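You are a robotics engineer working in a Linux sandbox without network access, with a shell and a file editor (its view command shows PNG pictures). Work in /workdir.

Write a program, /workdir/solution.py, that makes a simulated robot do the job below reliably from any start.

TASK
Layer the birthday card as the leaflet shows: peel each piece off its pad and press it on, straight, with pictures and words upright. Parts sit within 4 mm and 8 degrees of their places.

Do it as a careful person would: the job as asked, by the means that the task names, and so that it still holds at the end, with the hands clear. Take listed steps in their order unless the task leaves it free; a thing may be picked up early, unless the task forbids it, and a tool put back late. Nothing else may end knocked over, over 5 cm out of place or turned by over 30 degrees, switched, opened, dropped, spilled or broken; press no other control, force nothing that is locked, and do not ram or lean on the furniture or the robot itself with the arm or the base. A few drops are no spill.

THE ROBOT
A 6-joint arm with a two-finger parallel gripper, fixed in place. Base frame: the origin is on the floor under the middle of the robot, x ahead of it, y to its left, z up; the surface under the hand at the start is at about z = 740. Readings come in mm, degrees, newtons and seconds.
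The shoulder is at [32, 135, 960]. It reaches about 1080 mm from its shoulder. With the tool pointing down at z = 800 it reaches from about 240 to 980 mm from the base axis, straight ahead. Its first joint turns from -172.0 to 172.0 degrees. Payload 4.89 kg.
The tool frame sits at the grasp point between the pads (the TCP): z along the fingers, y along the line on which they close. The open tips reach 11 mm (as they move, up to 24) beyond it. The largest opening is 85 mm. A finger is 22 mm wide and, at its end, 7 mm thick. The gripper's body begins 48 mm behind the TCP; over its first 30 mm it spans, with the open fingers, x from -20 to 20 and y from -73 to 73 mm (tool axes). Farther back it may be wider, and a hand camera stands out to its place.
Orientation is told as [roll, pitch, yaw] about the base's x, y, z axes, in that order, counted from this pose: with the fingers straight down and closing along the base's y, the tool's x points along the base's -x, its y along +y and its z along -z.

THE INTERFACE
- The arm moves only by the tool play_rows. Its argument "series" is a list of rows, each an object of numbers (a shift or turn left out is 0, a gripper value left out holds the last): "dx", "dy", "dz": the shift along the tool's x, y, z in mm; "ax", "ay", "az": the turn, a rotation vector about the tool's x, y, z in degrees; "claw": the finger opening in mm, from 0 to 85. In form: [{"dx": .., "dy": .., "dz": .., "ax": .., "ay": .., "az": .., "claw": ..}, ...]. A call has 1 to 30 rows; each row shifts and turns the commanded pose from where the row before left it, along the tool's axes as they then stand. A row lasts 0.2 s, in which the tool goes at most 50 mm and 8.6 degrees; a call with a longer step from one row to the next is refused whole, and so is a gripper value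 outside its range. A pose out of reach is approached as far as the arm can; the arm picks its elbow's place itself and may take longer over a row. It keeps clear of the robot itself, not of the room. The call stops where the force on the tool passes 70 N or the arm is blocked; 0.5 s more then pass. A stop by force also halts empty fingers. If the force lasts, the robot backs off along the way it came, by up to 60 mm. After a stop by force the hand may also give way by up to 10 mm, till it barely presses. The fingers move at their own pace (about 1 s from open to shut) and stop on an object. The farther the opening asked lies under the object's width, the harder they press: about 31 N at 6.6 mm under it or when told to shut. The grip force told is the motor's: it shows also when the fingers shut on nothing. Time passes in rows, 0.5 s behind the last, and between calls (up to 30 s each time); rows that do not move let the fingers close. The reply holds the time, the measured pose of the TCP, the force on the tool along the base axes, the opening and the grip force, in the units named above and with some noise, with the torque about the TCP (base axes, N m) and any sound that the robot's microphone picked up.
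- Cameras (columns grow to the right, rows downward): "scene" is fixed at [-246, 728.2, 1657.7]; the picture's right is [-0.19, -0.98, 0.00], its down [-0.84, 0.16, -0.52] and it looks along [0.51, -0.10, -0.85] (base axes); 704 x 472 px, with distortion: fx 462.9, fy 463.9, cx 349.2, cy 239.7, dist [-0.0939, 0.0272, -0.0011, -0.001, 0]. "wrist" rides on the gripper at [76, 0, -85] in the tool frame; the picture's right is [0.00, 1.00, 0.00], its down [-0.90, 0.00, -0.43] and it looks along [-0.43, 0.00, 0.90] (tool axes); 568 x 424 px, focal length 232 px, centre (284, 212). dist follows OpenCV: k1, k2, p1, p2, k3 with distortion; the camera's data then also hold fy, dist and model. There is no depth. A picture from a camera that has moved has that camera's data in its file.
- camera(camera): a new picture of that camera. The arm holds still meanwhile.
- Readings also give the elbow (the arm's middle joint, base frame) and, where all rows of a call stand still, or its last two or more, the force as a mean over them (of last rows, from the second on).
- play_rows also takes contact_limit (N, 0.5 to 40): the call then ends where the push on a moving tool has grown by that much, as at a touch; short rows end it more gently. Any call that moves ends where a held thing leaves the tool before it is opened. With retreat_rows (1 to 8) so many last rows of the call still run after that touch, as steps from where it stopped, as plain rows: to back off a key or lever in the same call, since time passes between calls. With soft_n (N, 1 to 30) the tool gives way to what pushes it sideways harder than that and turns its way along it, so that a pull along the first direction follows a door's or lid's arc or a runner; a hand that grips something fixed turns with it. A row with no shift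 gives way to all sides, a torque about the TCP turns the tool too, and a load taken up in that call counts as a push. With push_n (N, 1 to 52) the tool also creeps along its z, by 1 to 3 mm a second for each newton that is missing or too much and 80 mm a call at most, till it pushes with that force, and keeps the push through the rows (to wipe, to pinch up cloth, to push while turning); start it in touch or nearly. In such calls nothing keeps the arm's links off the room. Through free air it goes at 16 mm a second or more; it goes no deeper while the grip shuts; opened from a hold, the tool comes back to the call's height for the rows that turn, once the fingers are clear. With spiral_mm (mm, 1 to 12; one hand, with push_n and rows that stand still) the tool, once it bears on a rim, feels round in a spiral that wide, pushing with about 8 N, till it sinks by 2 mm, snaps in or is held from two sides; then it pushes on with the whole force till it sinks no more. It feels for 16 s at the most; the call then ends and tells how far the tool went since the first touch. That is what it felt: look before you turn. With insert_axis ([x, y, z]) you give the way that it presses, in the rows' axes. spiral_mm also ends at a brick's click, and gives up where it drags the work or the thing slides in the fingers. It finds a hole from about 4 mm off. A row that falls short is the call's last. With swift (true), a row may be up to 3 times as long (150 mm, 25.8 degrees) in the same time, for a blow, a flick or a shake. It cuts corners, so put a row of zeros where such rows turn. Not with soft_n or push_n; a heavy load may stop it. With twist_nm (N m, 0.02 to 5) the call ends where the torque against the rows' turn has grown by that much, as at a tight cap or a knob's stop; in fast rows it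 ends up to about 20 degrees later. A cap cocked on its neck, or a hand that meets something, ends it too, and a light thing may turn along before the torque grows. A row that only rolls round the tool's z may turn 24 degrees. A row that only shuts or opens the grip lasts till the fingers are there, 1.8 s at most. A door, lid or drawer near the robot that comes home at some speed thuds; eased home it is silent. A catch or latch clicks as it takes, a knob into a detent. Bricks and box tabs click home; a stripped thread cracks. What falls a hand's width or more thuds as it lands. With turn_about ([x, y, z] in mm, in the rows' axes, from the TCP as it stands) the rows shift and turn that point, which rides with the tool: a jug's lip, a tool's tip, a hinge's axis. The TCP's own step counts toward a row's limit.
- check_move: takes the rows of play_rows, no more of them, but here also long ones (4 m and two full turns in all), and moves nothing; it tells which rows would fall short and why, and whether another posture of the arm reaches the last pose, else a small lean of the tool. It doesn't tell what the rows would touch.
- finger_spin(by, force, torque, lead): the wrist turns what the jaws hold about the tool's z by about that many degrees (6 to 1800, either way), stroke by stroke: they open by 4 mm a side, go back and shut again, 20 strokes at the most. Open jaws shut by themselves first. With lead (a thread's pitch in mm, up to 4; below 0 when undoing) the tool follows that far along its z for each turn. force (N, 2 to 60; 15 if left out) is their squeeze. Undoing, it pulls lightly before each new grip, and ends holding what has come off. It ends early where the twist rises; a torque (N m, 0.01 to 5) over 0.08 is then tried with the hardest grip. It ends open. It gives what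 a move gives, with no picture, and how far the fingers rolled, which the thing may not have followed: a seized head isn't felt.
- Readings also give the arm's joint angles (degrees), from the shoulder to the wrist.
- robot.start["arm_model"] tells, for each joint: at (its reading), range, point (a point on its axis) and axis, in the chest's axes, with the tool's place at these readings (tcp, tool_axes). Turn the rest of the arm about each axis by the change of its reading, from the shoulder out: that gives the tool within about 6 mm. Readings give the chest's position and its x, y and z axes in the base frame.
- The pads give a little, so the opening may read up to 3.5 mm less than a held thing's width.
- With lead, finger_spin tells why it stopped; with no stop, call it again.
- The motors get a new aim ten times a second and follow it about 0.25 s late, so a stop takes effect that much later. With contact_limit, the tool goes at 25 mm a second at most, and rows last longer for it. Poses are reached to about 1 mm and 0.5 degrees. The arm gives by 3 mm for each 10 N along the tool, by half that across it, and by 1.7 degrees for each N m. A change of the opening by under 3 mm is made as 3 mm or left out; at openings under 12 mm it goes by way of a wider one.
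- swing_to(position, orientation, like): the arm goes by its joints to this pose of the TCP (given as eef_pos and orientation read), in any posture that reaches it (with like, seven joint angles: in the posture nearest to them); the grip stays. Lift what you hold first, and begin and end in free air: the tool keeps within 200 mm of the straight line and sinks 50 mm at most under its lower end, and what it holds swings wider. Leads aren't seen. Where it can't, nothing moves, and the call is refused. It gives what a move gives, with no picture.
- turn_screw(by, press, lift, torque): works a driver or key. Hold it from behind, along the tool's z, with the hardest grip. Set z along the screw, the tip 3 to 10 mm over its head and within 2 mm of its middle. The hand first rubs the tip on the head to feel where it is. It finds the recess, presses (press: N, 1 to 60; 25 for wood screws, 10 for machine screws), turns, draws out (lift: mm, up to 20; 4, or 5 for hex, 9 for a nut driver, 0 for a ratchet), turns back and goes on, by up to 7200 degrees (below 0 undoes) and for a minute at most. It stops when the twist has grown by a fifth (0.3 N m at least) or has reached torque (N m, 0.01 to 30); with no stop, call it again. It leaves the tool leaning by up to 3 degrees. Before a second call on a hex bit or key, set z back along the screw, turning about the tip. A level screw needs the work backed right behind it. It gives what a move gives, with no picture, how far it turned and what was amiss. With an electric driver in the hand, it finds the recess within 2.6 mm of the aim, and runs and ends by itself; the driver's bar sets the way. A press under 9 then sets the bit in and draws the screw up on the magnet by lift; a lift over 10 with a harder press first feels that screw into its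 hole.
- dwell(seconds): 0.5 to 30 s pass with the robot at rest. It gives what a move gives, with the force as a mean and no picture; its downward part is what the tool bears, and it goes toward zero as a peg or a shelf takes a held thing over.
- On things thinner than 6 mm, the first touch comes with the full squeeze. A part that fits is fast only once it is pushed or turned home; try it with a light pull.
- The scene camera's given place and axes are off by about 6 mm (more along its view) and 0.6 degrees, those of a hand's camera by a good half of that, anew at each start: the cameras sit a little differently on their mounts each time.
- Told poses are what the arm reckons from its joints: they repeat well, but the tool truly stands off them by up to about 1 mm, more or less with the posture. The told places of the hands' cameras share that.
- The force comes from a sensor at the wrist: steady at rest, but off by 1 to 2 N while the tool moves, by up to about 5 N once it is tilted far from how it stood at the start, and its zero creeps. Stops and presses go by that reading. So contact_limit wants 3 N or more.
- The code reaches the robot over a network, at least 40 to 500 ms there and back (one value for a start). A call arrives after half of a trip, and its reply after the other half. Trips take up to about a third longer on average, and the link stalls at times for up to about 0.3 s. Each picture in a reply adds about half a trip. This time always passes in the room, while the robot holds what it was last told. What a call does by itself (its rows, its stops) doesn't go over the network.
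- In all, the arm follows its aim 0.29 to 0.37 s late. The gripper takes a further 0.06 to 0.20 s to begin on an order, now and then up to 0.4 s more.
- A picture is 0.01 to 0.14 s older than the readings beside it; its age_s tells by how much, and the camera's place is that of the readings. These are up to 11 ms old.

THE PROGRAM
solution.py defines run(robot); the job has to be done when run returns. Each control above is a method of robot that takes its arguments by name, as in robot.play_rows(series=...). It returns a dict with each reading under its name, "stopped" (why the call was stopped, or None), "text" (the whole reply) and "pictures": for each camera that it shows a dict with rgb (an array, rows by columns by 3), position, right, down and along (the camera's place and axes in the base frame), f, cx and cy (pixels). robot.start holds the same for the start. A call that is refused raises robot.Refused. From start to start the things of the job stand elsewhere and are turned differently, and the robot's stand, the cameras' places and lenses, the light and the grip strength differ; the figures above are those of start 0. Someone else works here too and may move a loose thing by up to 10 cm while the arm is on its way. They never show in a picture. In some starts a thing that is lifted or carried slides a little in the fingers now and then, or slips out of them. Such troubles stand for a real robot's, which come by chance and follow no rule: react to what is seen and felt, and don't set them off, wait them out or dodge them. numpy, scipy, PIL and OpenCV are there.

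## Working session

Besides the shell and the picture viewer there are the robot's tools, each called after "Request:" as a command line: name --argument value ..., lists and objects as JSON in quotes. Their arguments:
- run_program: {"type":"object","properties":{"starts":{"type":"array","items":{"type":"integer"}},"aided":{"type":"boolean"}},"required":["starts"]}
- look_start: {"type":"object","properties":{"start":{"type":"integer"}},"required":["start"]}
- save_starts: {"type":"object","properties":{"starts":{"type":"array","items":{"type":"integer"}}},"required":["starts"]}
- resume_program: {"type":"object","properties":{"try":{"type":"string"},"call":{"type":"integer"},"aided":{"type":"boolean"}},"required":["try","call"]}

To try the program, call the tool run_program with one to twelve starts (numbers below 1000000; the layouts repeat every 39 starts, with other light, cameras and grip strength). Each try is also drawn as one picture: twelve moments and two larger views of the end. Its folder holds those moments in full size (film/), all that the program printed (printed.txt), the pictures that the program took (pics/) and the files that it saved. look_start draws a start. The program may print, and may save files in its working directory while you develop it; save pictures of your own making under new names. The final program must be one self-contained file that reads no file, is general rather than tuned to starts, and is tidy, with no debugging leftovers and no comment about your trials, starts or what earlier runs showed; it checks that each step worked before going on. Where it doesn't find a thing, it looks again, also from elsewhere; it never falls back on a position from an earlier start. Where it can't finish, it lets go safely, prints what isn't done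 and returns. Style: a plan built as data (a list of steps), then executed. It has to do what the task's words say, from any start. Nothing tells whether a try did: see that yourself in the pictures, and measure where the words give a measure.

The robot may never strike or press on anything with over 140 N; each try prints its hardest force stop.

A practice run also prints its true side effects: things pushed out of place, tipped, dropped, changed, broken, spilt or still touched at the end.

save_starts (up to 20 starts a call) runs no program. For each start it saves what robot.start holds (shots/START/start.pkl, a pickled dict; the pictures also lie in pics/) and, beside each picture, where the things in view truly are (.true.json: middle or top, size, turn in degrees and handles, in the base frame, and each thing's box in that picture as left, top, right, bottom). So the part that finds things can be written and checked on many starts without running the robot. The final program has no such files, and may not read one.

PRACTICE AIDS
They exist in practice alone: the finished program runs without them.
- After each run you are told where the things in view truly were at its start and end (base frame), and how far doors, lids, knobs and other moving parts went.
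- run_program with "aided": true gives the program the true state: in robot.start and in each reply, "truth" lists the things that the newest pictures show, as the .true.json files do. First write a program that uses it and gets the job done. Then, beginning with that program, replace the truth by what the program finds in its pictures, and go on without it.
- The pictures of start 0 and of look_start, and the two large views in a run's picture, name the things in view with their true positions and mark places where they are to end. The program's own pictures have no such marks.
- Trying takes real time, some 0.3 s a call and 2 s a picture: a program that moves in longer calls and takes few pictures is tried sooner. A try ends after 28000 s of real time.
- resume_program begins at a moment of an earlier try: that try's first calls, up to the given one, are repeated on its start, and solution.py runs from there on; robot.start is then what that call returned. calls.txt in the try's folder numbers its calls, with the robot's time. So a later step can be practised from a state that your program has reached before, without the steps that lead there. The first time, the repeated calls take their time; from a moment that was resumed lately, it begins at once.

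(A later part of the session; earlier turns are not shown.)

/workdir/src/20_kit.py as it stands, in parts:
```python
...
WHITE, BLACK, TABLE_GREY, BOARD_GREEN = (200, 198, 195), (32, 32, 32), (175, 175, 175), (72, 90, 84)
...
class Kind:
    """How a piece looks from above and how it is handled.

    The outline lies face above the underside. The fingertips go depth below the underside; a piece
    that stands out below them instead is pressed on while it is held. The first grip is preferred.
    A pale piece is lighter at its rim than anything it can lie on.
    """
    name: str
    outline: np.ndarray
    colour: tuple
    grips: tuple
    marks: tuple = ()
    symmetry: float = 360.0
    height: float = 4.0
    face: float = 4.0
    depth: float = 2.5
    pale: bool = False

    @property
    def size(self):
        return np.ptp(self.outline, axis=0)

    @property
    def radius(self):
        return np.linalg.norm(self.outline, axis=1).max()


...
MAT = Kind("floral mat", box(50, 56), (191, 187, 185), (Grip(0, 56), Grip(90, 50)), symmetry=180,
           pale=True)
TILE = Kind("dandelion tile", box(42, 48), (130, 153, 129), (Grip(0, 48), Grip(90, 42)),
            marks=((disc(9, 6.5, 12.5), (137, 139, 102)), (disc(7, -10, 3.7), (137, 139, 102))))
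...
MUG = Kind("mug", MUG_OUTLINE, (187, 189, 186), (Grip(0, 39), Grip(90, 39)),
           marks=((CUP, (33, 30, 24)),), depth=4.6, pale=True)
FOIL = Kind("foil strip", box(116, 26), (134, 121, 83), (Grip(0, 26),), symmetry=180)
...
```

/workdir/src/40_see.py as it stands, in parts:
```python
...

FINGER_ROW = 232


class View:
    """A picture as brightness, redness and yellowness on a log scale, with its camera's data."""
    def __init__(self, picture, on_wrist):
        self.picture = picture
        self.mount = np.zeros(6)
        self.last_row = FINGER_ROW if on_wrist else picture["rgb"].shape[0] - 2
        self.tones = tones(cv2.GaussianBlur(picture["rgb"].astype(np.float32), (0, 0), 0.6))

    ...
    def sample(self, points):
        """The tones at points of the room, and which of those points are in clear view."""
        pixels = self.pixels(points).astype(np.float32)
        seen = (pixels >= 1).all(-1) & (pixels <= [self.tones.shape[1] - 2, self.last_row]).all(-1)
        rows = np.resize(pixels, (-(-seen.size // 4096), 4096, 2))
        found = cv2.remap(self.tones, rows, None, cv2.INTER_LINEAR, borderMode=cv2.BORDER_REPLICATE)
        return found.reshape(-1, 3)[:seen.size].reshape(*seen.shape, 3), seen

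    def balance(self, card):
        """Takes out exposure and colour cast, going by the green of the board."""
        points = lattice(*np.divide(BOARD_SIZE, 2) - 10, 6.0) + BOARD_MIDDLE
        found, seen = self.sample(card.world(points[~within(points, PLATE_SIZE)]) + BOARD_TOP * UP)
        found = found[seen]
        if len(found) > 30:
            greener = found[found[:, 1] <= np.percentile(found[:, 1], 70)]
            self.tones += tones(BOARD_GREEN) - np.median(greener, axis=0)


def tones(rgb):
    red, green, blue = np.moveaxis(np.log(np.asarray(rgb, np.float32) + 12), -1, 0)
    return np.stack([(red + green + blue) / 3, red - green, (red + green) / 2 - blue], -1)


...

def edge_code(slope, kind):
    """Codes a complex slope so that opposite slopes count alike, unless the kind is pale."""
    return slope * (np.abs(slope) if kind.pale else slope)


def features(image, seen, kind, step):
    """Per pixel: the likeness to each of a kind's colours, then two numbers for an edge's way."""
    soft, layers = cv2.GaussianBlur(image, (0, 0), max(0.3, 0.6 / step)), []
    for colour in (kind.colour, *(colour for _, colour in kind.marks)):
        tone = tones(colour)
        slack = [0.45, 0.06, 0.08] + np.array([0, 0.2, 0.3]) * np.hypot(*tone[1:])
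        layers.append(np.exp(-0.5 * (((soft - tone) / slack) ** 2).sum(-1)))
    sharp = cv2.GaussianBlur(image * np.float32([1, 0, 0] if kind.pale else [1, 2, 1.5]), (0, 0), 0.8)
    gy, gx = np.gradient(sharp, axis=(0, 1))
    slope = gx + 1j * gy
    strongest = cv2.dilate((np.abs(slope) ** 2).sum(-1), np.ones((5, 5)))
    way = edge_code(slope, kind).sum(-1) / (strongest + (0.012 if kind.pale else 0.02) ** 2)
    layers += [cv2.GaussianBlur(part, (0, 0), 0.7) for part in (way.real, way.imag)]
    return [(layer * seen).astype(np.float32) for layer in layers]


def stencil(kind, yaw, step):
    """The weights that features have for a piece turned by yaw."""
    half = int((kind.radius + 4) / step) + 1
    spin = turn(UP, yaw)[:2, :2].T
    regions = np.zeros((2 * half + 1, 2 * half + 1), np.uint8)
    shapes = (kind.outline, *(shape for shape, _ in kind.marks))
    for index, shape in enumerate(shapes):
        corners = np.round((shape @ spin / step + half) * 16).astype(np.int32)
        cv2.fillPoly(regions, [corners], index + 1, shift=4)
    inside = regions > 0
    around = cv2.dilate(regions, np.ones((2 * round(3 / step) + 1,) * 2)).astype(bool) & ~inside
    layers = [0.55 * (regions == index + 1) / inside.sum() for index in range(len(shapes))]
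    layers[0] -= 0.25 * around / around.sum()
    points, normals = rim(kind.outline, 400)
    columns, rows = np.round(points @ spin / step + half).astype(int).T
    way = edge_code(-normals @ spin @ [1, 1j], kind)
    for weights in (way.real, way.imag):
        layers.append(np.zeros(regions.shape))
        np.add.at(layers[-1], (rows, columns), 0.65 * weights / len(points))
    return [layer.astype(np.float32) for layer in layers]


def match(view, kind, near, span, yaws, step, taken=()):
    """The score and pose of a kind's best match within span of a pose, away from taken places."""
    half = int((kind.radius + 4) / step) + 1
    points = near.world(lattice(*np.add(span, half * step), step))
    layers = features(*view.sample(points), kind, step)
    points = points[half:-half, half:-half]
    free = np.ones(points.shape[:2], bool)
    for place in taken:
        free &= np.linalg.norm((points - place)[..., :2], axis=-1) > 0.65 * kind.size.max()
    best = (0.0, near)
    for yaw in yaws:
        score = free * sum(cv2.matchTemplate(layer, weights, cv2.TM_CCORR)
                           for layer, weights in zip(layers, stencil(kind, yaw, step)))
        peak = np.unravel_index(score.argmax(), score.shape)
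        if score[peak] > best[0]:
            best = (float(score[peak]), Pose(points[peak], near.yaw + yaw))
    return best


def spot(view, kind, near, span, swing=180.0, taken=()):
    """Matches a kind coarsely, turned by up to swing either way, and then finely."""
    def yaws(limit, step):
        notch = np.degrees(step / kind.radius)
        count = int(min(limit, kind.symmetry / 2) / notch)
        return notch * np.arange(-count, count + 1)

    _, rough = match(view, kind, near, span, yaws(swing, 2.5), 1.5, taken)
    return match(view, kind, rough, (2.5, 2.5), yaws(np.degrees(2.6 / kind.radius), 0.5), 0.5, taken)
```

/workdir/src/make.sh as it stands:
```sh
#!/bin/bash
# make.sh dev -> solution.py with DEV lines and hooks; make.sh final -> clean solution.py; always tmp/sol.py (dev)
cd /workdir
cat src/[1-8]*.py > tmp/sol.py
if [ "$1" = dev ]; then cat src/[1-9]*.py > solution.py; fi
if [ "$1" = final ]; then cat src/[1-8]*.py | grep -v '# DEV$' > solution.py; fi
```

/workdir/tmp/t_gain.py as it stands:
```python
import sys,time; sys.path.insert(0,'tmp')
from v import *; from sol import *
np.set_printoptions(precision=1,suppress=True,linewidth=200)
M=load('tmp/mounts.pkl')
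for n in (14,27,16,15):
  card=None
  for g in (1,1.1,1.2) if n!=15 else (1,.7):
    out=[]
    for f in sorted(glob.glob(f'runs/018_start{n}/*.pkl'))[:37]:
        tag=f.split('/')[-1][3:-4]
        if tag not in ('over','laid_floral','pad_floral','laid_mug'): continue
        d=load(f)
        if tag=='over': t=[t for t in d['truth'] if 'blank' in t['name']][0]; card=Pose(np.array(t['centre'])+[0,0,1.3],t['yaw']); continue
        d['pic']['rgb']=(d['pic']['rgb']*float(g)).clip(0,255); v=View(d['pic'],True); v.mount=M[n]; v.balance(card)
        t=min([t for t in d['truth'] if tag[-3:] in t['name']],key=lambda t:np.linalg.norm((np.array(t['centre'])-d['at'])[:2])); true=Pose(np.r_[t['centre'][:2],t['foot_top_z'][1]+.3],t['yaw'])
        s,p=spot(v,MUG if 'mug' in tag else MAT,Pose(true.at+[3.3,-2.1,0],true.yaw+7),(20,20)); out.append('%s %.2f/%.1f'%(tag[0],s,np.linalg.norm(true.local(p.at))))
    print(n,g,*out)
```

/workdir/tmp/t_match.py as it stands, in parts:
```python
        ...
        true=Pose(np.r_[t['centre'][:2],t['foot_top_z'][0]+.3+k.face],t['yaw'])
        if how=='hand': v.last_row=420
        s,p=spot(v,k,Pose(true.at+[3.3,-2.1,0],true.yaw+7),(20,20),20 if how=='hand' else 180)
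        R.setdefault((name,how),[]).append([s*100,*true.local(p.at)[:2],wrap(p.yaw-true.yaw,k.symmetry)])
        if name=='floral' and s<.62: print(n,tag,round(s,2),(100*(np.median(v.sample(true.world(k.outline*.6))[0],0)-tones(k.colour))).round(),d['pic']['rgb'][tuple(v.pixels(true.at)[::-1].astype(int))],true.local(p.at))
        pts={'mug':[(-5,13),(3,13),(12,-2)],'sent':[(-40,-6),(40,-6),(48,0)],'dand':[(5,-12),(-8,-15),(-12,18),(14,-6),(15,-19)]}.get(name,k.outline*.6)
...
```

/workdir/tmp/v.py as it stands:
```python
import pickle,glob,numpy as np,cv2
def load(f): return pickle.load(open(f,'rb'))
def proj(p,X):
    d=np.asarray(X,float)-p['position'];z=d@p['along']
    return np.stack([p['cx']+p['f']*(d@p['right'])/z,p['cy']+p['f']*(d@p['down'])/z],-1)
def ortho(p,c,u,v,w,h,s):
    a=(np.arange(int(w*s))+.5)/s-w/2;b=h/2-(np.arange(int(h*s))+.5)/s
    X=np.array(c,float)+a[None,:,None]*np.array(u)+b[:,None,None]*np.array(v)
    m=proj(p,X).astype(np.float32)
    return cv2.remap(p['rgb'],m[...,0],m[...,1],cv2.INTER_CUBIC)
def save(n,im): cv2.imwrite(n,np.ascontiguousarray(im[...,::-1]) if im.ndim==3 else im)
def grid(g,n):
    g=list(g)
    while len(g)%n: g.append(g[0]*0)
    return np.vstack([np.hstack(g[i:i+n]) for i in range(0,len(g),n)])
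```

```bash
cd /workdir; python - <<'E'
s=open('src/20_kit.py').read()
s=s.replace("    pale: bool = False\n","").replace(",\n           pale=True)",")").replace(", pale=True)",")").replace("    A pale piece is lighter at its rim than anything it can lie on.\n","")
open('src/20_kit.py','w').write(s)
s=open('src/40_see.py').read()
s=s[:s.index("def edge_code")]+s[s.index("def features("):]
s=s.replace("[1, 0, 0] if kind.pale else ","").replace("edge_code(slope, kind).sum(-1)","(slope ** 2).sum(-1)").replace("(0.012 if kind.pale else 0.02)","0.02").replace("edge_code(-normals @ spin @ [1, 1j], kind)","(normals @ spin @ [1, 1j]) ** 2")
s=s.replace("def features(image, seen, kind, step):","def features(view, points, kind, step):").replace("    soft, layers = cv2","    image, seen = view.sample(points)\n    soft, layers = cv2").replace("features(*view.sample(points), kind, step)","features(view, points, kind, step)")
s=s.replace('''        tone = tones(colour)
        slack = [0.45, 0.06, 0.08] + np.array([0, 0.2, 0.3]) * np.hypot(*tone[1:])
        layers.append(np.exp(-0.5 * (((soft - tone) / slack) ** 2).sum(-1)))''','''        tone = tones(np.minimum(view.gain * colour, 255))
        slack = [0.45, 0.05, 0.07] + np.array([0, 0.2, 0.3]) * np.hypot(*tones(colour)[1:])
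        layers.append(np.exp(-0.5 * (((soft - tone) / slack) ** 2).sum(-1)))''')
s=s.replace("self.mount = np.zeros(6)\n","self.mount, self.gain = np.zeros(6), np.ones(3)\n")
s=s.replace('"""Takes out exposure and colour cast, going by the green of the board."""','"""Finds the gain of each colour, going by the green of the board."""')
s=s.replace('''            self.tones += tones(BOARD_GREEN) - np.median(greener, axis=0)''','''            logs = np.linalg.solve(TONE_MIX, np.median(greener, axis=0))
            self.gain = (np.exp(logs) - TONE_FLOOR) / BOARD_GREEN''')
s=s.replace('''    red, green, blue = np.moveaxis(np.log(np.asarray(rgb, np.float32) + 12), -1, 0)
    return np.stack([(red + green + blue) / 3, red - green, (red + green) / 2 - blue], -1)''','''    return np.log(np.asarray(rgb, np.float32) + TONE_FLOOR) @ TONE_MIX.T''')
s=s.replace("FINGER_ROW = 232\n","FINGER_ROW = 232\nTONE_FLOOR = 12\nTONE_MIX = np.float32([[1 / 3, 1 / 3, 1 / 3], [1, -1, 0], [0.5, 0.5, -1]])\n")
s=s[:s.index("def spot(")]+'''def spot(view, kind, near, span, swing=180.0, taken=()):
    """Matches a kind coarsely, turned by up to swing either way, and then finely.

    A match right at the expected pose wins unless another is clearly better.
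    """
    def yaws(limit, step):
        notch = np.degrees(step / kind.radius)
        count = int(min(limit, kind.symmetry / 2) / notch)
        return notch * np.arange(-count, count + 1)

    def refined(pose):
        return match(view, kind, pose, (2.5, 2.5), yaws(np.degrees(2.6 / kind.radius), 0.5), 0.5, taken)

    expected = refined(near)
    other = refined(match(view, kind, near, span, yaws(swing, 2.5), 1.5, taken)[1])
    return other if other[0] > expected[0] + 0.05 else expected
'''
open('src/40_see.py','w').write(s)
s=open('tmp/t_match.py').read()
s=s.replace("v.last_row=420","v.last_row=420; v.gain=v.gain*.68").replace("-tones(k.colour)","-tones(v.gain*k.colour)")
open('tmp/t_match.py','w').write(s)
E
src/make.sh; python tmp/t_gain.py; python tmp/t_match.py | cut -c1-130
```

```text
14 1 p 0.73/1.3 l 0.81/1.7 p 0.89/1.3 l 0.79/1.4 p 0.61/1.6 l 0.44/8.7 l 0.52/1.9
14 1.1 p 0.85/1.3 l 0.80/1.7 p 0.69/1.3 l 0.53/8.4 p 0.84/1.6 l 0.49/1.6 l 0.54/1.9
14 1.2 p 0.94/1.3 l 0.52/9.3 p 0.83/1.3 l 0.62/1.2 p 0.96/1.6 l 0.53/1.6 l 0.55/1.9
27 1 p 0.96/1.3 l 0.79/1.4 p 0.95/1.3 l 0.81/1.3 p 0.73/1.0 l 0.81/0.8 l 0.54/1.4
27 1.1 p 0.80/1.3 l 0.79/1.4 p 0.89/1.3 l 0.80/1.3 p 0.95/1.0 l 0.81/0.8 l 0.54/1.4
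27 1.2 p 0.97/1.3 l 0.74/1.4 p 0.90/1.3 l 0.57/1.0 p 0.95/1.0 l 0.47/4.0 l 0.53/1.4
16 1 p 0.77/0.8 l 0.83/0.5 p 0.70/0.8 l 0.84/0.5 p 0.63/0.8 l 0.79/1.1 l 0.59/1.1
16 1.1 p 0.91/0.8 l 0.81/0.5 p 0.94/0.8 l 0.63/0.5 p 0.96/0.8 l 0.57/24.8 l 0.58/1.1
16 1.2 p 0.89/0.8 l 0.59/24.8 p 0.92/0.8 l 0.55/23.2 p 0.94/0.8 l 0.55/1.0 l 0.59/1.1
15 1 p 0.93/0.3 l 0.77/0.8 p 0.94/0.7 l 0.82/0.3 p 0.95/0.3 l 0.82/0.9 l 0.60/0.8
15 0.7 p 0.93/0.3 l 0.76/0.8 p 0.94/0.7 l 0.82/0.3 p 0.95/0.3 l 0.82/0.9 l 0.61/0.8
14 pad_floral 0.61 [-10.  -7.  -5.] [255 239 225] [0.7 1.5 0. ]
14 laid_floral 0.44 [-7. -6. -3.] [255 234 214] [-4.9 -7.2  0. ]
31 hand_floral 0.62 [7. 2. 3.] [149 140 143] [-0.5  0.5  0. ]
floral pad   score 61.0 86.0 mean [0.3 0.5 0.1] max [0.8 1.5 0.9] tone [-4. -2.  0.] [4. 3. 2.] neg 46
floral hand  score 62.0 69.0 mean [0.3 0.6 0. ] max [2.3 1.3 0.9] tone [12.  1.  2.] [5. 1. 1.] neg 46
floral laid  score 44.0 78.0 mean [ 0.1  0.1 -5. ] max [ 4.9  7.2 89. ] tone [0. 0. 1.] [3. 2. 1.] neg 46
dand   pad   score 85.0 88.0 mean [0.5 0.6 0.1] max [1.5 1.3 0.7] tone [-3.  0.  0.] [1. 1. 1.] neg 40
dand   hand  score 55.0 68.0 mean [0.3 0.6 0.1] max [1.4 2.  0.7] tone [ 4. -1.  1.] [21.  1.  1.] neg 40
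dand   laid  score 85.0 88.0 mean [0.4 0.4 0.2] max [1.4 1.4 0.7] tone [ 2. -0.  0.] [5. 1. 1.] neg 40
purple pad   score 73.0 76.0 mean [ 0.4  0.7 -0.3] max [1.3 1.  0.3] tone [-2. -1. -3.] [1. 1. 1.] neg 21
purple hand  score 56.0 59.0 mean [0.6 0.8 0.4] max [1.3 1.3 1.1] tone [-16.  -2.  -3.] [4. 1. 1.] neg 21
purple laid  score 64.0 68.0 mean [0.8 0.7 0.4] max [1.3 1.  1.1] tone [ 1. -2. -2.] [3. 1. 1.] neg 21
mug    pad   score 61.0 65.0 mean [0.8 0.2 1.9] max [1.8 0.8 2.3] tone [-2. -1.  1.] [1. 1. 1.] neg 29
mug    hand  score 45.0 51.0 mean [0.6 0.2 1.9] max [1.5 0.6 2.3] tone [ 8. -1.  1.] [4. 1. 1.] neg 29
mug    laid  score 52.0 56.0 mean [0.8 0.5 1.7] max [1.8 1.1 2.3] tone [ 4. -2. -0.] [3. 1. 1.] neg 29
yellow pad   score 83.0 85.0 mean [0.7 0.6 0.2] max [1.8 1.  1.1] tone [-3. -0.  5.] [1. 1. 2.] neg 26
yellow hand  score 74.0 76.0 mean [1.  0.8 0.7] max [2.2 1.7 1.1] tone [-6.  1.  6.] [4. 1. 3.] neg 26
yellow laid  score 80.0 81.0 mean [0.7 0.6 0.7] max [1.4 1.  1.1] tone [ 2. -2.  1.] [2. 1. 2.] neg 26
foil   pad   score 92.0 94.0 mean [0.5 0.3 0.1] max [1.5 0.9 0.3] tone [-3. -1.  0.] [2. 1. 1.] neg 44
foil   hand  score 90.0 91.0 mean [0.7 0.4 0.1] max [1.8 1.  0.3] tone [11.  0.  3.] [4. 0. 1.] neg 44
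foil   laid  score 95.0 96.0 mean [0.4 0.6 0. ] max [1.3 1.4 0.3] tone [ 1. -1.  0.] [3. 1. 1.] neg 44
sent   pad   score 71.0 73.0 mean [0.4 0.4 0.2] max [1.3 0.9 0.2] tone [-5. -1. -1.] [2. 1. 1.] neg 43
sent   hand  score 61.0 63.0 mean [-0.   0.8  0. ] max [1.6 1.7 0.7] tone [-9. -0.  1.] [11.  2.  2.] neg 43
sent   laid  score 71.0 74.0 mean [0.6 0.5 0.2] max [1.3 1.  0.7] tone [-1. -1. -0.] [3. 1. 1.] neg 43
bow    pad   score 80.0 82.0 mean [ 0.7  0.6 -0. ] max [1.4 1.  0. ] tone [-1. -1. -1.] [2. 2. 1.] neg 26
bow    hand  score 66.0 77.0 mean [ 0.3 -0.5  0.4] max [1.5 1.5 2.8] tone [-5.  1.  1.] [8. 3. 1.] neg 26
bow    laid  score 76.0 79.0 mean [ 0.5  0.3 -0. ] max [1.5 0.6 0. ] tone [-0.  2. -0.] [1. 2. 1.] neg 26
rose   pad   score 80.0 82.0 mean [ 0.6  0.5 -0. ] max [1.5 1.  0. ] tone [ 3. -1. -1.] [2. 2. 1.] neg 35
rose   hand  score 60.0 65.0 mean [ 1.3  0.8 -0. ] max [2.8 1.7 0. ] tone [-17.  -3.  -3.] [8. 3. 1.] neg 35
rose   laid  score 86.0 89.0 mean [ 0.5  0.5 -0. ] max [1.4 1.  0. ] tone [ 6. -3. -2.] [3. 2. 1.] neg 35
74.51572966575623
```

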